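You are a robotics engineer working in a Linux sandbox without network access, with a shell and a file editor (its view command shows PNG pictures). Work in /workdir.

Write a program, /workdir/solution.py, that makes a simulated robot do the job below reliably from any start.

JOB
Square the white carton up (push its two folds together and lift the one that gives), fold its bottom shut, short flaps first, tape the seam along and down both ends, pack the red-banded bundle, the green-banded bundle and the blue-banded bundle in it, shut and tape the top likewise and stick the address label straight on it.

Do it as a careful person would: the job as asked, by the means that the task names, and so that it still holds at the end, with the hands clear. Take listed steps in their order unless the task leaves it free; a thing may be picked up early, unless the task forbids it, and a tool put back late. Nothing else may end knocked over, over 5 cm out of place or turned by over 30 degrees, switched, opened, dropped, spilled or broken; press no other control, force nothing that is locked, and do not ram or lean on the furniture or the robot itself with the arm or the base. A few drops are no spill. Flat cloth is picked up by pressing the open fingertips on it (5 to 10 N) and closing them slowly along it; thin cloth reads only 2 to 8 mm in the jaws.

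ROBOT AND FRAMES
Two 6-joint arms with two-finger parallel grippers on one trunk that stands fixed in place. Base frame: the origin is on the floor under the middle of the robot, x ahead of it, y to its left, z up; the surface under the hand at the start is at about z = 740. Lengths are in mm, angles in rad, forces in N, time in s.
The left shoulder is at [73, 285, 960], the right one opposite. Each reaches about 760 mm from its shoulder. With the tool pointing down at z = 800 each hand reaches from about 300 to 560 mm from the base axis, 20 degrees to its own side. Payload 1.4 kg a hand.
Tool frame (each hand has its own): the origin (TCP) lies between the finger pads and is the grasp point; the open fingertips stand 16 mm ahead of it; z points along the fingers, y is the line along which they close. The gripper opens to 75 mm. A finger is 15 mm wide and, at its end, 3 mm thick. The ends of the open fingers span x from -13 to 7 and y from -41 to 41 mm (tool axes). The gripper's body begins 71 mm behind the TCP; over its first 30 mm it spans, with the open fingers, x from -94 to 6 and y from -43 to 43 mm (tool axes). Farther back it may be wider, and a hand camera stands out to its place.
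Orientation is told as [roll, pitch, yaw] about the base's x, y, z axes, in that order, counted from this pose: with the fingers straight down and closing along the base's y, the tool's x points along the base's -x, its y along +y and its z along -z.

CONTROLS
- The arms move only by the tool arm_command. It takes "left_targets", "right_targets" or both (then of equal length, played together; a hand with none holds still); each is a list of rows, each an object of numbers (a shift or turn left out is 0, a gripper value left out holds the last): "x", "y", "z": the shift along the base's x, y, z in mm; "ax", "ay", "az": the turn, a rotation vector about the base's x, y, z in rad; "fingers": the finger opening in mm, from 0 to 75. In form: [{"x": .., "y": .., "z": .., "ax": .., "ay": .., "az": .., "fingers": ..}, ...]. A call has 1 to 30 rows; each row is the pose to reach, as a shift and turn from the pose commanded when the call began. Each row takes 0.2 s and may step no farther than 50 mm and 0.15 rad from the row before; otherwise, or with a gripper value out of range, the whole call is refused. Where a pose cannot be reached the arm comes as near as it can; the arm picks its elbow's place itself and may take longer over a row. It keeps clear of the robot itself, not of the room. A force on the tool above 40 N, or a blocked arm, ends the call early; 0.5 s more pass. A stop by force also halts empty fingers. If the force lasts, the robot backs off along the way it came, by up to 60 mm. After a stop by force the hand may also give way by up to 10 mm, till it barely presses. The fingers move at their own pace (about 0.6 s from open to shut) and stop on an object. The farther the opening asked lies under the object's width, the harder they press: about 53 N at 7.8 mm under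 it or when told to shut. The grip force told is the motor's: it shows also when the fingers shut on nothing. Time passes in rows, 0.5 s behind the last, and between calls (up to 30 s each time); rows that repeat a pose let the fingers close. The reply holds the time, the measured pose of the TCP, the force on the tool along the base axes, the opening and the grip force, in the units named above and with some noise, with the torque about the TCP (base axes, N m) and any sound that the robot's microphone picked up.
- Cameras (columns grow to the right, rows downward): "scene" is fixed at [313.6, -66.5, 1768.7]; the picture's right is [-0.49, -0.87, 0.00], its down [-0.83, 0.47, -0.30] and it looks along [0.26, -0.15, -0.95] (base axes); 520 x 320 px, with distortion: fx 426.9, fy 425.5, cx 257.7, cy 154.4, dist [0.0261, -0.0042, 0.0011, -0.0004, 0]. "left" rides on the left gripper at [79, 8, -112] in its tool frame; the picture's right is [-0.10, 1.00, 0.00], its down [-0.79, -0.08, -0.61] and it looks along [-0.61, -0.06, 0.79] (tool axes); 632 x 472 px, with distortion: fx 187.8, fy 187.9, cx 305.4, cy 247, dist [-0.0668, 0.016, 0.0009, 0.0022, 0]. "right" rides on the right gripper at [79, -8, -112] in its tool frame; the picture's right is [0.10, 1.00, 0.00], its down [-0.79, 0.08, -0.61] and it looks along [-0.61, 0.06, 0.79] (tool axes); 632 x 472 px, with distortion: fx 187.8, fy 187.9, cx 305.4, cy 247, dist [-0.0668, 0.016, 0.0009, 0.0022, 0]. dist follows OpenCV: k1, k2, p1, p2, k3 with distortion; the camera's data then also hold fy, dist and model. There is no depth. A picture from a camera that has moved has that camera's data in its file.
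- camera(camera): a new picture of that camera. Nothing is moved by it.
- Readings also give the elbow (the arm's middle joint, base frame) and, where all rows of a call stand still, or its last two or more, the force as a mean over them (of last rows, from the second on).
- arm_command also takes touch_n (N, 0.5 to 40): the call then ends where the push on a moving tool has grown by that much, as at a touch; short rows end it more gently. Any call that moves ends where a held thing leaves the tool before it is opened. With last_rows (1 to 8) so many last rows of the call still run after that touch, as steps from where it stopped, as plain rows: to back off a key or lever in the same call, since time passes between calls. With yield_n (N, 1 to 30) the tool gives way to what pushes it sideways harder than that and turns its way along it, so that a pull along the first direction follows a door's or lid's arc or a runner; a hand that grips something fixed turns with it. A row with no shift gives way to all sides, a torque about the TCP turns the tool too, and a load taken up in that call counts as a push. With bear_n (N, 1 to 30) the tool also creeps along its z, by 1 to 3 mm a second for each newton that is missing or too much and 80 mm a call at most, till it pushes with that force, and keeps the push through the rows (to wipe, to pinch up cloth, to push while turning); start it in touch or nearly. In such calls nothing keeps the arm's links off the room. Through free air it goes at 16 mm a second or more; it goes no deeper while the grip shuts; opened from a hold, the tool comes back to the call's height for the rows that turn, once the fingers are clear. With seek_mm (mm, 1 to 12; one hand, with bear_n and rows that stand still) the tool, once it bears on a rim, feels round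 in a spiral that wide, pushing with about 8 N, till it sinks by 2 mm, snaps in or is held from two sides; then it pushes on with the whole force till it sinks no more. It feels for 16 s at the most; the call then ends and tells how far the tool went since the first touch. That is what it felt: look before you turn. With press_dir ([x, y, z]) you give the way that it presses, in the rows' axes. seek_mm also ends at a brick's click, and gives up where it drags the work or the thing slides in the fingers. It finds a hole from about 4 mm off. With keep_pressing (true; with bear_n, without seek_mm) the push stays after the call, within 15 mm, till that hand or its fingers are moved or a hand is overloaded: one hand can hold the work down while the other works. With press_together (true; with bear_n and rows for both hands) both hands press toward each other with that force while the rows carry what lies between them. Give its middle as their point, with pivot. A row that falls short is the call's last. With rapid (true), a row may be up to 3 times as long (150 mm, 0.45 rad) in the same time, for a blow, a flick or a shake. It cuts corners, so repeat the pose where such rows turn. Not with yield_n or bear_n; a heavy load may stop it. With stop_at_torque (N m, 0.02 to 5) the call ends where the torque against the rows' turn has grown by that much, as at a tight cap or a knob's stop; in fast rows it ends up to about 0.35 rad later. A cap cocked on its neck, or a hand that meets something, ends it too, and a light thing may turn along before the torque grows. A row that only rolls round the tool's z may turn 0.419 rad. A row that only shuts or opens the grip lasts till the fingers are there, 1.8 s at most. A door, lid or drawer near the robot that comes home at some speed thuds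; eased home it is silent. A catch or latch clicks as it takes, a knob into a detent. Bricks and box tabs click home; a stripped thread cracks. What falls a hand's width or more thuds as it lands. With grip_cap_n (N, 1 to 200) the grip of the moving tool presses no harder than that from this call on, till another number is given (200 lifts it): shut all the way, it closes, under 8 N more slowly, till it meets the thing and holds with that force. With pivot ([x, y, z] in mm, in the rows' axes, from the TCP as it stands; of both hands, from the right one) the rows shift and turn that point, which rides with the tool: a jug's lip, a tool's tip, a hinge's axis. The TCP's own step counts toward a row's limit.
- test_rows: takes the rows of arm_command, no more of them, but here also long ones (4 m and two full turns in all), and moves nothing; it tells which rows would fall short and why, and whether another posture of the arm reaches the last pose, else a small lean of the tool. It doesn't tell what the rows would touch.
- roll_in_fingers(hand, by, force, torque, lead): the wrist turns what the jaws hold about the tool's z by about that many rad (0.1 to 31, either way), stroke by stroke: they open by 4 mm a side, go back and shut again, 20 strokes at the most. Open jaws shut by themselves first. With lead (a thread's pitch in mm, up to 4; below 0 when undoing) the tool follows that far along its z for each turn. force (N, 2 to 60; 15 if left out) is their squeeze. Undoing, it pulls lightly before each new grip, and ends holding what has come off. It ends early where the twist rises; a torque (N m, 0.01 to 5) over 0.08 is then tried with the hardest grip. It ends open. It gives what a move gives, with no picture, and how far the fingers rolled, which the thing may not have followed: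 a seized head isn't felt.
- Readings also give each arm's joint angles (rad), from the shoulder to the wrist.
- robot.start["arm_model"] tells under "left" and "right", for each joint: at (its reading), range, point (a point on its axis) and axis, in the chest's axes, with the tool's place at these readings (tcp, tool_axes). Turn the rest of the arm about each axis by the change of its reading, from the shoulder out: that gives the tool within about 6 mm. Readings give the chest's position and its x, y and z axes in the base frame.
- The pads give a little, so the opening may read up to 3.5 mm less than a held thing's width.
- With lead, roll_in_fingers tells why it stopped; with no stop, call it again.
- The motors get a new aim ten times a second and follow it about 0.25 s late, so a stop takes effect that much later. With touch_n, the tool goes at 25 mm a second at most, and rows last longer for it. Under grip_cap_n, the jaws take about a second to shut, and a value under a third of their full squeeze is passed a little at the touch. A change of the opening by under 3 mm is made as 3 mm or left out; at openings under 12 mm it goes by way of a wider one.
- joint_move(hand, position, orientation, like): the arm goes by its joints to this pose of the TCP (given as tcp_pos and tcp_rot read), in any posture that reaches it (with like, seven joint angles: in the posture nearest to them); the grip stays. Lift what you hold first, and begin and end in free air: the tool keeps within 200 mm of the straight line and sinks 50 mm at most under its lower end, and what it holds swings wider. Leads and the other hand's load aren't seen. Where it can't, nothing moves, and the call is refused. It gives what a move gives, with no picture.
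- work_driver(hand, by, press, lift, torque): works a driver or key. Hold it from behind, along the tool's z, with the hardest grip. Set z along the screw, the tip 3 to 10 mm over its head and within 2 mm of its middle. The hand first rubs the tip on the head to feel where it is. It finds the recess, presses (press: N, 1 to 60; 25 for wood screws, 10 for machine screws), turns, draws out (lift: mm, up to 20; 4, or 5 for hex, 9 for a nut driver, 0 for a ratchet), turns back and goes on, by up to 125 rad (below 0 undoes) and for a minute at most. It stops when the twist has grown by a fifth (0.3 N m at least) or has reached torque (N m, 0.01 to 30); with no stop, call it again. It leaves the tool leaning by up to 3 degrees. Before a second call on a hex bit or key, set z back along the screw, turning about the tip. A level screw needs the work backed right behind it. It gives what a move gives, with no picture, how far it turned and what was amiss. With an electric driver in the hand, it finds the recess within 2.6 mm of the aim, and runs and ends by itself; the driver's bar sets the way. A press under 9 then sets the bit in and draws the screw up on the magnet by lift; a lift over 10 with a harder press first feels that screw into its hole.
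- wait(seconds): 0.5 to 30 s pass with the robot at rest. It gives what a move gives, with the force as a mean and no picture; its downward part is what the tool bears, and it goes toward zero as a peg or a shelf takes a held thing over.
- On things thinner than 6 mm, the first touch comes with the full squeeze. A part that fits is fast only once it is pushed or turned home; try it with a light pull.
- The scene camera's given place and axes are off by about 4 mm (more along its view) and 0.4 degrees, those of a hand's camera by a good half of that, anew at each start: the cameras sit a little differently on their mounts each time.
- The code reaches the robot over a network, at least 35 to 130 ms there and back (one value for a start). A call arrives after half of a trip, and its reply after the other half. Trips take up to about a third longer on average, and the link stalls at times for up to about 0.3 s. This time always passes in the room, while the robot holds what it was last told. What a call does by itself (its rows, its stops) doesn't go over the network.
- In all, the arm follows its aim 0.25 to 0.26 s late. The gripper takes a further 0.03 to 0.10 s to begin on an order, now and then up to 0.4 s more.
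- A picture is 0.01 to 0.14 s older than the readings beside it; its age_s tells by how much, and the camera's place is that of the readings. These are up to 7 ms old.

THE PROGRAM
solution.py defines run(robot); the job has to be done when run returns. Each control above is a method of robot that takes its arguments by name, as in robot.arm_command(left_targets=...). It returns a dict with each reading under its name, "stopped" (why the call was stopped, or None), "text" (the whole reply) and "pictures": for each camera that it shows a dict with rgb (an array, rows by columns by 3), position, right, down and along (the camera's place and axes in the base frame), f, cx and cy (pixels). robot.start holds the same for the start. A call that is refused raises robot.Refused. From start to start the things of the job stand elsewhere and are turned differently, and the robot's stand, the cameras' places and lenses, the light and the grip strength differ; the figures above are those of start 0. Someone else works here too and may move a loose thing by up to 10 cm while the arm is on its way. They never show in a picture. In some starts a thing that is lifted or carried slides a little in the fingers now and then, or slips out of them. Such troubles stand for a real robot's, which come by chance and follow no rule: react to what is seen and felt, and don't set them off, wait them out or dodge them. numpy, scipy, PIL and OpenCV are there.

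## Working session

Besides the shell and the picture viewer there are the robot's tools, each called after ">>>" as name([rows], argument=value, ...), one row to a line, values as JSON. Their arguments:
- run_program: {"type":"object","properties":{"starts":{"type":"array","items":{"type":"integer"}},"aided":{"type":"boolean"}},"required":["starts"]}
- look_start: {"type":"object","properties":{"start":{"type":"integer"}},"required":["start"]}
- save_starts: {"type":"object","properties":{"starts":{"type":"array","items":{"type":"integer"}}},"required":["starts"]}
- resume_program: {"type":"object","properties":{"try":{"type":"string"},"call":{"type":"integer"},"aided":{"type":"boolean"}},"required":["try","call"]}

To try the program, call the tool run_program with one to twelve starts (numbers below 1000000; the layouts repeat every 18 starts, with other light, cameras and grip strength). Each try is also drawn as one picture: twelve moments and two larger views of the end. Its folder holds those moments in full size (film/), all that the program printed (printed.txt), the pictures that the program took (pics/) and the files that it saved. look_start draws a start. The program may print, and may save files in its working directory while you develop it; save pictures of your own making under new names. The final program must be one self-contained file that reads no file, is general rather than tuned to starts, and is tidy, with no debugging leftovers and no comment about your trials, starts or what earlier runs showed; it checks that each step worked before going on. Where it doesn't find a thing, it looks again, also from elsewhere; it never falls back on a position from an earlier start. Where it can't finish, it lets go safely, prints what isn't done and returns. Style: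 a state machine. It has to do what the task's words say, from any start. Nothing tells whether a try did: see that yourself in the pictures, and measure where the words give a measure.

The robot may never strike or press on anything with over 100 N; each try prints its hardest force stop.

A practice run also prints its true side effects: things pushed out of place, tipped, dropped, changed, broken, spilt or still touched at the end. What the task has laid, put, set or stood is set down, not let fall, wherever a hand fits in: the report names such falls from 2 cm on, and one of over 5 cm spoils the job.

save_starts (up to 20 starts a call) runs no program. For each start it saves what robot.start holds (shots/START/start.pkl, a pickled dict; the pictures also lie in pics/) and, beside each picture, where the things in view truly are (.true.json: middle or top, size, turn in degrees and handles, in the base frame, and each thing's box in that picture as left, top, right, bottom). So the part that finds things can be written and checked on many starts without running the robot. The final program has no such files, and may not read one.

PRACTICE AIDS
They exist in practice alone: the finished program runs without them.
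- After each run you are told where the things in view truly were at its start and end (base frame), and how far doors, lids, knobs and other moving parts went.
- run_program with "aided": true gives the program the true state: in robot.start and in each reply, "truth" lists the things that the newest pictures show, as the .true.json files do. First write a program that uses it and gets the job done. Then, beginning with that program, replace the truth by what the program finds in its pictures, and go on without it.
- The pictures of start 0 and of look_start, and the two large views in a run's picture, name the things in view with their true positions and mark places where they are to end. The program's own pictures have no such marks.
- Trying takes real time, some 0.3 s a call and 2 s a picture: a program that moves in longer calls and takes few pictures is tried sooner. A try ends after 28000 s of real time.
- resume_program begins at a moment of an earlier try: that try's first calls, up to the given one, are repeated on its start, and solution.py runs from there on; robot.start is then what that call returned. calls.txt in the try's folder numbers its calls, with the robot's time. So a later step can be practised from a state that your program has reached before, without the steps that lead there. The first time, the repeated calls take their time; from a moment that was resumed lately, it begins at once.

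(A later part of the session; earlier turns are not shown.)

```bash
cd /workdir && cat src/b_body.py src/d_carton.py
```

```text
# ---------------------------------------------------------------- moving

SHELF = block(Pose(), (-130, -390, 835), (145, 390, 900))
ROW_MM, ROW_RAD = 46.0, 0.135
NEAR_TIP = np.clip(20 + 0.3 * hand_balls(0)[:, 2], 0, None)     # room that the fingers need not keep at work


def all_turns(directions=200, rolls=12):
    """Orientations spread evenly over all that there are."""
    k = np.arange(directions) + 0.5
    up, around = 1 - 2 * k / directions, k * math.pi * (3 - math.sqrt(5))
    ring = np.sqrt(1 - up ** 2)
    frames = np.array([axes(z, x=X) for z in np.column_stack([ring * np.cos(around), ring * np.sin(around), up])])
    return (frames[:, None] @ about(Z, np.arange(rolls) * 2 * math.pi / rolls)).reshape(-1, 3, 3)


TURNS = all_turns()


class Step:
    """Where the tool is to be, the force that it is to exert at a point of it, and the opening."""

    def __init__(self, pose, push=None, fingers=None, point=TIP, moment=(0, 0, 0)):
        self.pose, self.push, self.fingers, self.point, self.moment = pose, push, fingers, point, moment


class Body:
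    """Both arms, moved in terms of where the tools truly are."""

    def __init__(self, robot):
        self.robot = robot
        self.left, self.right = Arm('left'), Arm('right')
        self.arms = (self.left, self.right)
        self.things = {'shelf': SHELF}
        self.random = np.random.default_rng(1)
        self.note(robot.start)
        for arm in self.arms:
            arm.fingers = min(arm.opening, 75.0)
            self.rebase(arm)

    def other(self, arm):
        return self.right if arm is self.left else self.left

    def note(self, reply):
        for arm in self.arms:
            if arm.name + '_tcp_pos' in reply:
                R = Rotation.from_euler('xyz', reply[arm.name + '_tcp_rot']).as_matrix() @ READ_UPRIGHT
                arm.read = Pose(reply[arm.name + '_tcp_pos'], R)
                arm.q = arm.joints(arm.read)[0]
                arm.force = np.array(reply[arm.name + '_contact_force'], float)
                arm.opening, arm.squeeze = reply[arm.name + '_opening'], reply[arm.name + '_grasp_force']
        return reply

    def rebase(self, arm):
        """Takes the pose as read for the commanded one, as the robot does after a stop."""
        arm.sent, arm.trim = arm.read, np.zeros(6)
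        arm.aim = Step(arm.true_pose())

    def command(self, arm, step):
        """The joint command that brings about a step."""
        q, room = arm.reach(step.pose)
        if room < -0.03:
            raise Failed(f'the {arm.name} arm cannot reach {np.round(step.pose.p)}')
        return arm.order(q, 0.0 if step.push is None else arm.torques(q, step.push, step.point, step.moment))

    def play(self, paths, **options):
        """Sends rows of (joint command, opening), 30 to a call. Gives the reason of a stop, or None."""
        count = max(len(path) for path in paths.values())
        for first in range(0, count, 30):
            targets, last = {}, {}
            for arm, path in paths.items():
                rows = []
                for k in range(first, min(count, first + 30)):
                    q, fingers = path[min(k, len(path) - 1)]
                    last[arm] = pose = arm.tool(np.clip(q, LOW, HIGH))
                    values = np.r_[pose.p - arm.sent.p, turn_of(pose.R @ arm.sent.R.T)]
                    rows.append(dict(zip(('x', 'y', 'z', 'ax', 'ay', 'az'), map(float, values))))
                    if fingers is not None:
                        rows[-1]['fingers'] = arm.fingers = float(fingers)
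                targets[arm.name + '_targets'] = rows
            reply = self.note(self.robot.arm_command(**targets, **options))
            stopped = reply['stopped'] or next((key for key in reply if 'out of reach' in key), None)
            for arm in paths:
                arm.sent = last[arm]
                if stopped:
                    self.rebase(arm)
            if stopped:
                return stopped
        return None

    def follow(self, steps, speed=120.0, **options):
        """Takes one or both tools along straight lines through their steps, in time with each other."""
        paths = {arm: [] for arm in steps}
        before = {arm: (arm.aim.pose, arm.joints(arm.sent)[0]) for arm in steps}
        for k in range(max(map(len, steps.values()))):
            legs, count = {}, 1
            for arm, own in steps.items():
                step = own[min(k, len(own) - 1)]
                (start, q0), q1 = before[arm], self.command(arm, step)
                legs[arm] = (start, step, q0 - arm.reach(start)[0], q1 - arm.reach(step.pose)[0])
                for mm, rad in (start.gap(step.pose), arm.tool(q0).gap(arm.tool(q1))):
                    count = max(count, math.ceil(max(mm, 200 * rad) / min(0.2 * speed, 40)),
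                                math.ceil(rad / 0.12))
                before[arm] = (step.pose, q1)
            for arm, (start, step, extra0, extra1) in legs.items():
                for part in np.arange(1, count + 1) / count:
                    q = arm.reach(start.toward(step.pose, part))[0]
                    paths[arm].append((q + extra0 + part * (extra1 - extra0), step.fingers))
        for arm, own in steps.items():
            arm.aim = own[-1]
        return self.play(paths, **options)

    def move(self, arm, pose, fingers=None, push=None, point=TIP, speed=120.0, **options):
        return self.follow({arm: [Step(pose, push, fingers, point)]}, speed, **options)

    def shift(self, arm, by, **options):
        return self.move(arm, arm.aim.pose + by, **options)

    def grip(self, arm, fingers, **options):
        """Opens or shuts the fingers where they are, and gives the opening reached."""
        self.play({arm: [(arm.joints(arm.sent)[0], fingers)] * 2}, **options)
        return arm.opening

    def settle(self, arm, within=0.8, tries=3):
        """Works off what joint friction leaves between the aim and the tool, in free air."""
        for _ in range(tries):
            now = arm.true_pose()
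            if norm(now.at(TIP) - arm.aim.pose.at(TIP)) < within:
                break
            arm.trim = np.clip(arm.trim + arm.reach(arm.aim.pose)[0] - arm.reach(now)[0], -0.04, 0.04)
            self.follow({arm: [arm.aim]})

    # ------------------------------------------------------------ finding a way

    def clearance(self, arm, q, opening=None, load=None, ignore=(), other_q=None, touching=False):
        """The least distance of the arm at readings q from the table, the things and the other arm."""
        centres, radii = arm.balls(q, opening, load)
        if touching:
            radii[8:8 + len(NEAR_TIP)] -= NEAR_TIP
        least = (centres[..., 2] - radii).min(-1) - TABLE
        for name, thing in self.things.items():
            if not name.startswith(tuple(ignore)):
                part, extra = (slice(3, None), 12) if thing is SHELF else (slice(None), 0)
                least = np.minimum(least, (thing.distance(centres[..., part, :]) - radii[part]).min(-1) - extra)
        if 'arm' not in ignore:
            other = self.other(arm)
            spots, sizes = other.balls(other.q if other_q is None else other_q)
            d = (centres ** 2).sum(-1)[..., None] + (spots ** 2).sum(-1) - 2 * centres @ spots.T
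            least = np.minimum(least, (np.sqrt(np.maximum(d, 0)) - sizes - radii[:, None]).min((-1, -2)) - 12)
        own = norm(centres[..., 8:, None, :] - centres[..., None, :5, :]) - radii[8:, None] - radii[:5]
        return np.minimum(least, own.min((-1, -2)) + 20)

    def rate(self, arm, poses, **options):
        """Scores an array of poses by their room to the joint limits and to things; below 0 is unfit."""
        q, room = arm.reach(poses)
        score = np.minimum(room / 0.15, 1)
        fit = room > 0
        if fit.any():
            parts = np.array_split(q[fit], fit.sum() // 300 + 1)
            free = np.concatenate([self.clearance(arm, part, **options) for part in parts])
            score[fit] = np.minimum(score[fit], free / 20)
        return score

    def fitness(self, arm, spot, turns=TURNS, point=TIP, **options):
        """Scores the orientations in which a point of the tool could be at a spot."""
        return self.rate(arm, Pose(spot - turns @ point, turns), touching=True, **options)

    @staticmethod
    def sequence(scores, turns=TURNS, stiff=0.5):
        """The orientations, one for each array of scores, that score best and differ least."""
        fit = [np.flatnonzero(score > max(score.max() - 0.6, -0.5)) for score in scores]
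        if not all(map(len, fit)):
            raise Failed('no posture fits')
        cost, came = (1 - scores[0][fit[0]]) ** 2, []
        for score, before, now in zip(scores[1:], fit, fit[1:]):
            apart = (3 - turns[now].reshape(-1, 9) @ turns[before].reshape(-1, 9).T)    # about the angle squared
            total = cost + stiff * apart * (1 + 4 * apart)
            came.append(total.argmin(1))
            cost = total.min(1) + (1 - score[now]) ** 2
        path = [int(cost.argmin())]
        for back in came[::-1]:
            path.append(back[path[-1]])
        chosen = [among[k] for among, k in zip(fit, path[::-1])]
        return turns[chosen], min(score[k] for score, k in zip(scores, chosen))

    def way(self, arm, goal, margin, ignore):
        """Corners of a free path in joint space from the arm's aim to the goal."""
        start = arm.reach(arm.aim.pose)[0]
        ends = np.array([start, goal])
        at_ends = np.minimum(self.clearance(arm, ends, ignore=ignore) - 1, margin)
        lever = np.array([550, 550, 420, 260, 190, 120])

        def free(a, b):
            q = np.linspace(a, b, int(np.abs(b - a) @ lever / 14) + 2)
            away = norm((q[:, None] - ends) * lever)
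            need = np.minimum(margin, (at_ends + 0.12 * away).min(-1))
            return all((self.clearance(arm, q[k::4], ignore=ignore) >= need[k::4]).all()
                       for k in range(min(4, len(q))))

        if free(start, goal):
            return [start, goal]
        trees = [[(start, None)], [(goal, None)]]
        for k in range(1500):
            spread = 0.25 + k / 500
            target = np.clip(start + self.random.random() * (goal - start) + self.random.normal(0, spread, 6),
                             LOW + 0.05, HIGH - 0.05)
            joined = []
            for tree in (trees if k % 2 else trees[::-1]):
                near = int(norm((np.array([node[0] for node in tree]) - target) * lever).argmin())
                if not joined:
                    target = tree[near][0] + (target - tree[near][0]) * min(
                        1.0, 160 / norm((target - tree[near][0]) * lever))
                if not free(tree[near][0], target):
                    break
                tree.append((target, near))
                joined.append(tree)
            if len(joined) == 2:
                halves = []
                for tree in trees:
                    index, half = len(tree) - 1, []
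                    while index is not None:
                        half.append(tree[index][0])
                        index = tree[index][1]
                    halves.append(half)
                path = halves[0][::-1] + halves[1][1:]
                for _ in range(40):
                    i, j = sorted(self.random.integers(0, len(path) - 1, 2))
                    a, b = (path[n] + self.random.random() * (path[n + 1] - path[n]) for n in (i, j))
                    if i < j and free(a, b):
                        path[i + 1:j + 1] = [a, b]
                return path
        raise Failed(f'no free way for the {arm.name} arm')

    def travel(self, arm, pose, fingers=None, margin=18.0, ignore=(), pace=1.0):
        """Goes to a pose through free air, around whatever is known to be in the way."""
        goal, room = arm.reach(pose)
        if room < -0.01:
            raise Failed(f'the {arm.name} arm cannot reach {np.round(pose.p)}')
        corners = self.way(arm, goal, margin, ignore)
        dense = np.vstack([np.linspace(a, b, int(np.abs(b - a).max() / 0.004) + 2)
                           for a, b in zip(corners, corners[1:])])
        tools = arm.tool(dense)
        angles = norm(turn_of(tools.R[1:] @ np.swapaxes(tools.R[:-1], -1, -2)))
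        rows = np.r_[0, np.cumsum(np.maximum(norm(np.diff(tools.p, axis=0)) / ROW_MM, angles / ROW_RAD))] / pace
        marks = np.linspace(0, rows[-1], math.ceil(rows[-1]) + 1)
        marks = np.r_[marks[min(1, len(marks) - 1)] / 2, marks[1:-1], max(rows[-1] - 0.2, 0), rows[-1]]
        arm.trim, arm.aim = np.zeros(6), Step(pose)
        path = [dense[min(np.searchsorted(rows, mark), len(dense) - 1)] for mark in np.sort(marks)]
        return self.play({arm: [(arm.order(q), fingers) for q in path]})


# ---------------------------------------------------------------- the carton

HALF = np.array([110.0, 75.0, 50.5])    # inner half sizes; x along the seam, z toward the top flaps
BOARD, FLAP = 3.0, 77.0
SIDES = {'left': -X, 'right': X, 'front': Y, 'back': -Y}
SHORT, LONG = ('left', 'right'), ('front', 'back')
TOP, BOTTOM = 1, -1


def half_width(side):
    return HALF[1] if side in SHORT else HALF[0]


class Carton:
    """The opened carton: its pose, how far it is out of square, and how far each flap is folded in."""

    def __init__(self, pose, skew=0.0, angles=None):
        self.pose, self.skew = pose, skew
        self.angles = {(side, end): 0.0 for side in SIDES for end in (TOP, BOTTOM)} | (angles or {})

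    def at(self, pose):
        return Carton(pose, self.skew, self.angles)

    def folded(self, angles):
        return Carton(self.pose, self.skew, self.angles | angles)

    def wall(self, side, end=TOP):
        """The frame in the middle of a wall's inner face: y toward one end, z outward."""
        n, leaning = SIDES[side], about(Z, self.skew) @ SIDES[side]
        middle, out = (n * HALF[0], leaning) if side in SHORT else (leaning * HALF[1], n)
        return self.pose @ Pose(middle, axes(out, y=end * Z))

    def flap(self, side, end, angle=None):
        """The frame in the middle of a flap's crease: y toward its free edge, z out of its outer face."""
        angle = self.angles[side, end] if angle is None else angle
        return self.wall(side, end) @ Pose([0, 46.5 if side in SHORT else 50.5, 0], about(X, -angle))

    def blocks(self):
        parts = {}
        for side in SIDES:
            width = half_width(side)
            parts[f'carton {side} wall'] = block(self.wall(side), (-width, -50.5, 0), (width, 50.5, BOARD))
            for end in (TOP, BOTTOM):
                parts[f'carton {side} flap {end}'] = block(self.flap(side, end), (3 - width, 0, 0), (width - 3, FLAP, BOARD))
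        return parts
```

```bash
cd /workdir && cat src/c_see.py src/dbg.py
```

```text
# ---------------------------------------------------------------- seeing

class Shot:
    """A picture from a hand's camera, with the state of both arms when it was taken."""

    def __init__(self, body, arm, picture):
        self.arm, self.bent, self.rgb = arm, arm.bent(), picture['rgb']
        self.lens = (picture['f'], picture['fy'], picture['cx'], picture['cy'], *picture['dist'][:4])
        given = Pose(picture['position'], axes(picture['along'], x=np.array(picture['right'])))
        self.mount = arm.read.inverse() @ given
        self.arms = {one: (one.q.copy(), one.opening, one.load) for one in body.arms}

    def camera(self, errors=None):
        errors = self.arm.errors if errors is None else errors
        return (self.arm.true_pose(self.bent, errors) @ self.mount).nudged(errors[9:])

    def project(self, points, camera=None):
        """Pixels of points; those behind or beside the camera come out far outside the picture."""
        fx, fy, cx, cy, k1, k2, p1, p2 = self.lens
        local = (camera or self.camera()).local(points)
        depth = np.maximum(local[..., 2], 0.2 * norm(local) + 1e-6)
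        u, v = local[..., 0] / depth, local[..., 1] / depth
        r2 = u * u + v * v
        gain = 1 + k1 * r2 + k2 * r2 * r2 + 1e4 * (depth > local[..., 2])
        return np.stack([fx * (u * gain + 2 * p1 * u * v + p2 * (r2 + 2 * u * u)) + cx,
                         fy * (v * gain + p1 * (r2 + 2 * v * v) + 2 * p2 * u * v) + cy], -1)

    def inside(self, pixels, border=4):
        size = np.array(self.rgb.shape[1::-1])
        return ((pixels > border) & (pixels < size - 1 - border)).all(-1)

    def sees(self, points, blocks=(), slack=0.0):
        """Which points lie in the picture with neither the robot nor one of the blocks in front."""
        camera = self.camera()
        seen = self.inside(self.project(points, camera))
        rays = points[seen] - camera.p
        length = norm(rays)
        rays = rays / length[:, None]
        free = np.ones(len(rays), bool)
        for arm, (q, opening, load) in self.arms.items():
            centres, radii = arm.balls(q, opening, load)
            centres = centres - camera.p
            keep = norm(centres) > radii + 30
            centres, radii = centres[keep], radii[keep] + (5 if arm is self.arm else 7 + slack)
            along = rays @ centres.T
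            across = (centres ** 2).sum(-1) - along ** 2
            free &= ~((across < radii ** 2) & (along > 0) & (along < length[:, None] + radii)).any(-1)
        for thing in (SHELF, *blocks):
            origin, way = thing.pose.local(camera.p), rays @ thing.pose.R + 1e-9
            a, b = (-thing.half - origin) / way, (thing.half - origin) / way
            enter, leave = np.minimum(a, b).max(-1), np.maximum(a, b).min(-1)
            free &= ~((enter < leave) & (leave > 0) & (enter < length - 4))
        seen[seen] = free
        return seen


def sample(image, pixels):
    return map_coordinates(image, [pixels[..., 1], pixels[..., 0]], order=1, mode='nearest')


def blurred(image, sigma):
    return cv2.GaussianBlur(image.astype(np.float32), (0, 0), sigma)


class Outline:
    """Points on the edges of bright faces, each with the way along its edge and the way out of its face."""

    def __init__(self, edges, spacing=5.0, trim=5.0):
        points, along, out, index = [], [], [], []
        for k, (a, b, outward) in enumerate(edges):
            a, b = np.array(a, float), np.array(b, float)
            length = norm(b - a)
            for t in np.linspace(trim, length - trim, max(2, int(length / spacing))):
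                points.append(a + (b - a) * t / length)
                along.append((b - a) / length)
                out.append(outward)
                index.append(k)
        self.points, self.along, self.out, self.index = map(np.array, (points, along, out, index))

    def pixels(self, shot, pose, camera):
        """Where the points show, and the outward normals of their edges in the picture."""
        at, ahead, beside = (shot.project(pose.at(self.points + d), camera) for d in (0, self.along, self.out))
        normal = unit((ahead - at)[:, ::-1] * [1, -1] + 1e-9)
        return at, normal * np.sign(((beside - at) * normal).sum(-1))[:, None]


def find_edges(image, at, normal, radius, least):
    """The steepest fall of the image along each normal, within a radius: places, and which were found."""
    steps = np.arange(-radius, radius + 0.01, 0.25)
    line = at[:, None] + steps[:, None] * normal[:, None]
    fall = sample(image, line - 0.75 * normal[:, None]) - sample(image, line + 0.75 * normal[:, None])
    peak, top = fall.argmax(1), fall.max(1)
    weight = np.clip(fall - 0.7 * top[:, None], 0, None) * (np.abs(steps - steps[peak][:, None]) < 2)
    offset = (weight * steps).sum(1) / (weight.sum(1) + 1e-9)
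    return at + offset[:, None] * normal, (top > least) & (peak > 0) & (peak < len(steps) - 1)


def whiteness(shot):
    return shot.rgb.min(-1)


def sight_line(shot, outline, pose):
    """Lays an outline on a picture whose camera may be some degrees off; gives the edge points found."""
    camera, coarse, fine = shot.camera(), blurred(whiteness(shot), 2.0), blurred(whiteness(shot), 0.6)
    seen = shot.sees(pose.at(outline.points), slack=15)

    def contrast(change):
        at, normal = outline.pixels(shot, pose, camera.nudged(change))
        fall = np.clip(sample(coarse, at - 3 * normal) - sample(coarse, at + 3 * normal), -20, 60)
        return fall[seen & shot.inside(at)].sum()

    tilts = np.arange(-7.2, 7.3, 1.2)
    change = np.array(max(((0, 0, 0, a, b, c) for a in tilts for b in tilts for c in (-5, -2.5, 0, 2.5, 5)),
                          key=contrast))
    for radius in (8, 5, 3, 2):
        at, normal = outline.pixels(shot, pose, camera.nudged(change))
        found, good = find_edges(fine, at, normal, radius, 14)
        good &= seen & shot.inside(at)
        if good.sum() < 40:
            return None
        points, found, normal = pose.at(outline.points[good]), found[good], normal[good]

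        def misfit(x):
            return ((shot.project(points, camera.nudged(x)) - found) * normal).sum(-1)

        change = solve(misfit, change, [15] * 3 + [3] * 3, max(0.4, radius / 6), 4)[0]
    if np.median(np.abs(misfit(change))) > 0.5 or good.sum() < 0.5 * seen.sum():
        return None
    return outline.points[good], found, normal


def calibrate(sightings, pose):
    """Finds the errors of the arms, and the pose of the flat carton, from its outline in many pictures."""
    arms = list({shot.arm: None for shot, _ in sightings})

    def placed(x):
        return pose.nudged([x[0], x[1], 0, 0, 0, x[2]])

    def misfit(x):
        parts = []
        for shot, (points, found, normal) in sightings:
            first = 3 + 15 * arms.index(shot.arm)
            camera = shot.camera(x[first:first + 15])
            parts.append(((shot.project(placed(x).at(points[::2]), camera) - found[::2]) * normal[::2]).sum(-1))
        return np.concatenate(parts)

    spread = [1.5] * 6 + [6, 4, 2] + [2.5] * 3 + [0.2] * 3
    x = np.zeros(3 + 15 * len(arms))
    x = solve(misfit, x, np.array([40, 40, 8] + spread * len(arms)) / 1.5, 0.4, 9)[0]
    for k, arm in enumerate(arms):
        arm.errors = x[3 + 15 * k:18 + 15 * k]
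    return placed(x), np.median(np.abs(misfit(x)))


def flat_outline():
    """The upper faces of the flat carton's flaps; x runs from its left fold to the right, y to its top."""
    def height(x):
        return 6.3 + 5.2 * min(x + 185, 150) / 150

    edges = []
    for side in (1, -1):
        for x0, x1, end in ((-183, -38, 123.5), (-32.4, 183, 127.2)):
            edges += [((x0, side * end, height(x0)), (x1, side * end, height(x1)), side * Y),
                      ((x0, side * 51, height(x0)), (x0, side * end, height(x0)), -X),
                      ((x1, side * 51, height(x1)), (x1, side * end, height(x1)), X)]
    return Outline(edges)
import pickle, time, os

import pickle, time
np.set_printoptions(precision=2, suppress=True, linewidth=200)
TRUTH = {}
_note = Body.note
def note(self, reply):
    self.reply = reply
    self.calls = getattr(self, 'calls', -1) + 1
    with open('log.pkl', 'ab') as f: pickle.dump({k: v for k, v in reply.items() if k not in ('pictures', 'arm_model')}, f)
    for t in reply.get('truth') or []: TRUTH[t['name']] = t
    if reply.get('stopped'): print("STOP", BASE + self.calls, reply['stopped'][:150])
    for k in reply:
        if 'out of reach' in k: print("SHORT", BASE + self.calls, k[:5], reply[k])
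    if reply.get('sound') or 'sound' in reply.get('text', ''): print("SOUND", BASE + self.calls, [l for l in reply['text'].split('\n') if 'sound' in l])
    return _note(self, reply)
Body.note = note
def snap(b, arm, name=None):
    if arm == 'scene':
        pic = b.note(b.robot.camera(camera='scene'))['pictures']['scene']
        cv2.imwrite(name + '.png', pic['rgb'][..., ::-1]); return
    s = Shot(b, arm, b.note(b.robot.camera(camera=arm.name))['pictures'][arm.name])
    if name:
        cv2.imwrite(name + '.png', s.rgb[..., ::-1]); keep(s, name, b)
    return s
def keep(s, name, b):
    pickle.dump(dict(arm=s.arm.name, bent=s.bent, rgb=s.rgb, lens=s.lens, mount=(s.mount.p, s.mount.R), arms={a.name: v for a, v in s.arms.items()},
                     errors={a.name: a.errors for a in b.arms}, truth=b.reply.get('truth')), open(name + '.pkl', 'wb'))
def tr(b, keys=('carton',)):
    out = []
    for t in b.reply.get('truth') or []:
        n = t['name']
        if not any(k in n for k in keys) or 'leaflet' in n: continue
        s = ''.join(w[0] for w in n.replace('white carton', '').split()).upper() or 'C'
        if 'flap' in n: s = n.split()[2][0].upper() + n.split()[3][0]
        if 'now' in t: out.append(f"{s}={t['now']:.0f}" + (f"@{[int(x) for x in t['pivot']]}".replace(' ', '') if 'wall' in n else ''))
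        elif 'inside' not in n: out.append(f"{s}:{[int(x) for x in t.get('centre', t.get('top'))]} yaw {t.get('yaw')} tilt {t.get('tilt')}")
    return ' '.join(sorted(out))
def st(b, arm, F=None, tag='', keys=('carton',), point=TIP):
    F = F or Pose(); p = arm.true_pose()
    print(f"[{BASE + b.calls}]{tag} {arm.name[0]} {F.local(p.at(point))} off{(p.at(point) - arm.aim.pose.at(point)) @ F.R} F{-arm.force @ F.R} o{arm.opening:.0f}", tr(b, keys))
def true_flat():
    lw, bw = TRUTH['white carton left wall'], TRUTH['white carton back wall']
    x = unit((np.array(bw['pivot']) - lw['pivot']) * [1, 1, 0]); c = np.array(bw['pivot']) - 185.3 * x
    return flat_pose(c[0], c[1], math.atan2(x[1], x[0]))
def true_things(b):
    for n, t in TRUTH.items():
        if 'size' in t and 'centre' in t and 'carton inside' not in n:
            size = list(t['size']); c = np.array(t['centre'])
            if 'label' in n: size = [130, 170, 150]; c[2] = 740
            b.things[n] = Block(Pose(c, about(Z, t['yaw'] * DEG)), size)
def tip_pose(F, tip, z, x=None, y=None):
    R = F.R @ axes(np.array(z, float), x=None if x is None else np.array(x, float), y=None if y is None else np.array(y, float))
    return Pose(F.at(tip) - R @ TIP, R)
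def start1(b):
    b.right.errors = np.array([0.88, -0.78, 0.09, -0.8, 0.99, 2.87, -1.74, 1.15, -0.88, -2.78, 0.1, -2.47, -0.21, -0.18, -0.07])
    b.left.errors = np.array([-0.31, -1.2, 1.45, 0.33, 0.23, -4.14, 1.8, -1.2, -1.83, -1.26, 0.16, 1.21, 0.04, -0.01, 0.1])
    for a in b.arms: b.rebase(a)
    T = flat_pose(627, 207, math.atan2(-0.702, -0.712))
    b.things['wall'] = block(T, (-200, -2000, -800), (0, 2000, 2000))
    true_things(b)
    return T
def look_flat(b, arm, C, name=None):
    s = snap(b, arm, name); m = sight_line(s, flat_outline(), C)
    if m is None: print('no sight'); return C
    x = solve(lambda x: ((s.project(C.nudged(x).at(m[0])) - m[1]) * m[2]).sum(-1), np.zeros(6), [20, 20, 1.5, .3, .3, 5], 0.5, 6)[0]
    print('seen', x); return C.nudged(x)
def best(b, arm, poses, cost=0, **kw):
    P = Pose([p.p for p in poses], [p.R for p in poses]); r = b.rate(arm, P, touching=True, **kw); i = int((r - cost).argmax())
    print('best', arm.name, i, 'of', len(poses), 'rate %.2f' % r[i]); return poses[i]
def why(b, arm, pose, **kw):
    q, room = arm.reach(pose); out = {'room': round(float(room), 2)}
    names = list(b.things) + ['arm']
    for n in names:
        c = float(b.clearance(arm, q, ignore=tuple(m for m in names if m != n), touching=True, **kw))
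        base = float(b.clearance(arm, q, ignore=tuple(names), touching=True, **kw))
        if c < base - 1e-6 and c < 20: out[n] = round(c)
    out['base'] = round(base); print('why', arm.name, out, np.round(q, 2))
import base64, zlib
BASE, STATE = 0, None
def plain(o, top=False):
    if isinstance(o, Arm) and not top: return ('@arm', o.name)
    if isinstance(o, (Body, np.random.Generator)) and not top: return ('@body',)
    if o is SHELF: return ('@shelf',)
    if type(o).__name__ in globals() and hasattr(o, '__dict__') and isinstance(globals()[type(o).__name__], type):
        return ('@', type(o).__name__, {k: plain(v) for k, v in o.__dict__.items() if k not in ('robot', 'reply', 'random', 'rgb')})
    if isinstance(o, dict): return ('@d', [(plain(k), plain(v)) for k, v in o.items()])
    if isinstance(o, list): return [plain(v) for v in o]
    if isinstance(o, tuple): return ('@t', [plain(v) for v in o])
    return o
def unplain(o, b):
    if isinstance(o, list): return [unplain(v, b) for v in o]
    if not isinstance(o, tuple): return o
    if o[0] == '@arm': return getattr(b, o[1])
    if o[0] == '@body': return b
    if o[0] == '@shelf': return SHELF
    if o[0] == '@t': return tuple(unplain(v, b) for v in o[1])
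    if o[0] == '@d': return {unplain(k, b): unplain(v, b) for k, v in o[1]}
    c = globals()[o[1]]; x = c.__new__(c); x.__dict__.update({k: unplain(v, b) for k, v in o[2].items()}); return x
MEMO = {}
def dump(b, after=True):
    if after: b._kept = [plain(a, True) for a in b.arms]
    arms = [plain(a, True) for a in b.arms]
    for a, k in zip(arms, getattr(b, '_kept', arms)): a[2].update({n: k[2][n] for n in ('aim', 'sent', 'trim')})
    with open('state.pkl', 'ab') as f:
        pickle.dump((BASE + b.calls, pickle.dumps(dict(arms=arms, things=plain(b.things), memo=plain(MEMO), truth=TRUTH))), f)
def restore(b):
    s = pickle.loads(zlib.decompress(base64.b64decode(STATE)))
    for a, d in zip(b.arms, s['arms']): a.__dict__.update(unplain(d, b).__dict__)
    b.things = unplain(s['things'], b); MEMO.update(unplain(s['memo'], b)); TRUTH.update({**s['truth'], **TRUTH}); dump(b)
def _wrap(f):
    def g(self, *a, **k):
        dump(self, False); r = f(self, *a, **k); dump(self); return r
    return g
Body.play = _wrap(Body.play)
def true_box(b):
    K = Carton(Pose()); A, B = [], []
    now = {t['name']: t for t in b.reply.get('truth') or []}
    th = [t['now'] if 'back' not in n else 180 - t['now'] for T in (now, TRUTH) for n, t in T.items() if 'wall' in n and 'now' in t]
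    K.skew = (90 - th[0]) * DEG
    for side in SIDES:
        t = now.get(f'white carton {side} wall')
        if t: A.append(K.wall(side).at([0, 0, 1.5])); B.append(t['centre'])
        for end, e in ((1, 'top'), (-1, 'bottom')):
            t = TRUTH.get(f'white carton {side} {e} flap')
            if t: K.angles[side, end] = t['now'] * DEG
            if t and t['name'] in now: A.append(K.flap(side, end).at([0, 38.5, 1.5])); B.append(t['centre'])
    A, B = np.array(A), np.array(B); R = Rotation.align_vectors(B - B.mean(0), A - A.mean(0))[0].as_matrix()
    K.pose = Pose(B.mean(0) - R @ A.mean(0), R); K.fit = np.abs(K.pose.at(A) - B).max(); K.n = len(A); put(b, K); return K
def put(b, K):
    b.things.pop('carton', None); b.things.update(K.blocks())
def show_box(b, tag=''):
    K = true_box(b); P = K.pose; th = [t['now'] if 'back' not in t['name'] else 180 - t['now'] for t in b.reply['truth'] if 'wall' in t['name'] and 'now' in t]
    seen = {t['name'] for t in b.reply['truth']}
    fl = ' '.join(f"{s[0].upper()}{'t' if e > 0 else 'b'}{a / DEG:.0f}" + ('' if f"white carton {s} {'top' if e > 0 else 'bottom'} flap" in seen else '?') for (s, e), a in K.angles.items() if abs(a) > 1.5 * DEG)
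    print(f"[{BASE + b.calls}]{tag} box {np.round(P.p)} yaw {yaw_of(P) / DEG:.0f} xz {P.R[2, 0]:.2f} zz {P.R[2, 2]:.2f} th {90 - K.skew / DEG:.0f} {fl}" + (f" fit {K.fit:.0f}" if K.fit > 2.5 else '') + (f" n={K.n}" if K.n < 4 else '')); return K
def brief(b, arm, F=None, point=TIP):
    F = F or Pose(); p = arm.true_pose()
    print(f"   {arm.name[0]} {np.round(F.local(p.at(point)))} off{np.round((p.at(point) - arm.aim.pose.at(point)) @ F.R)} F{np.round(-arm.force @ F.R)}")
DRY = 'DRY' in os.environ
```

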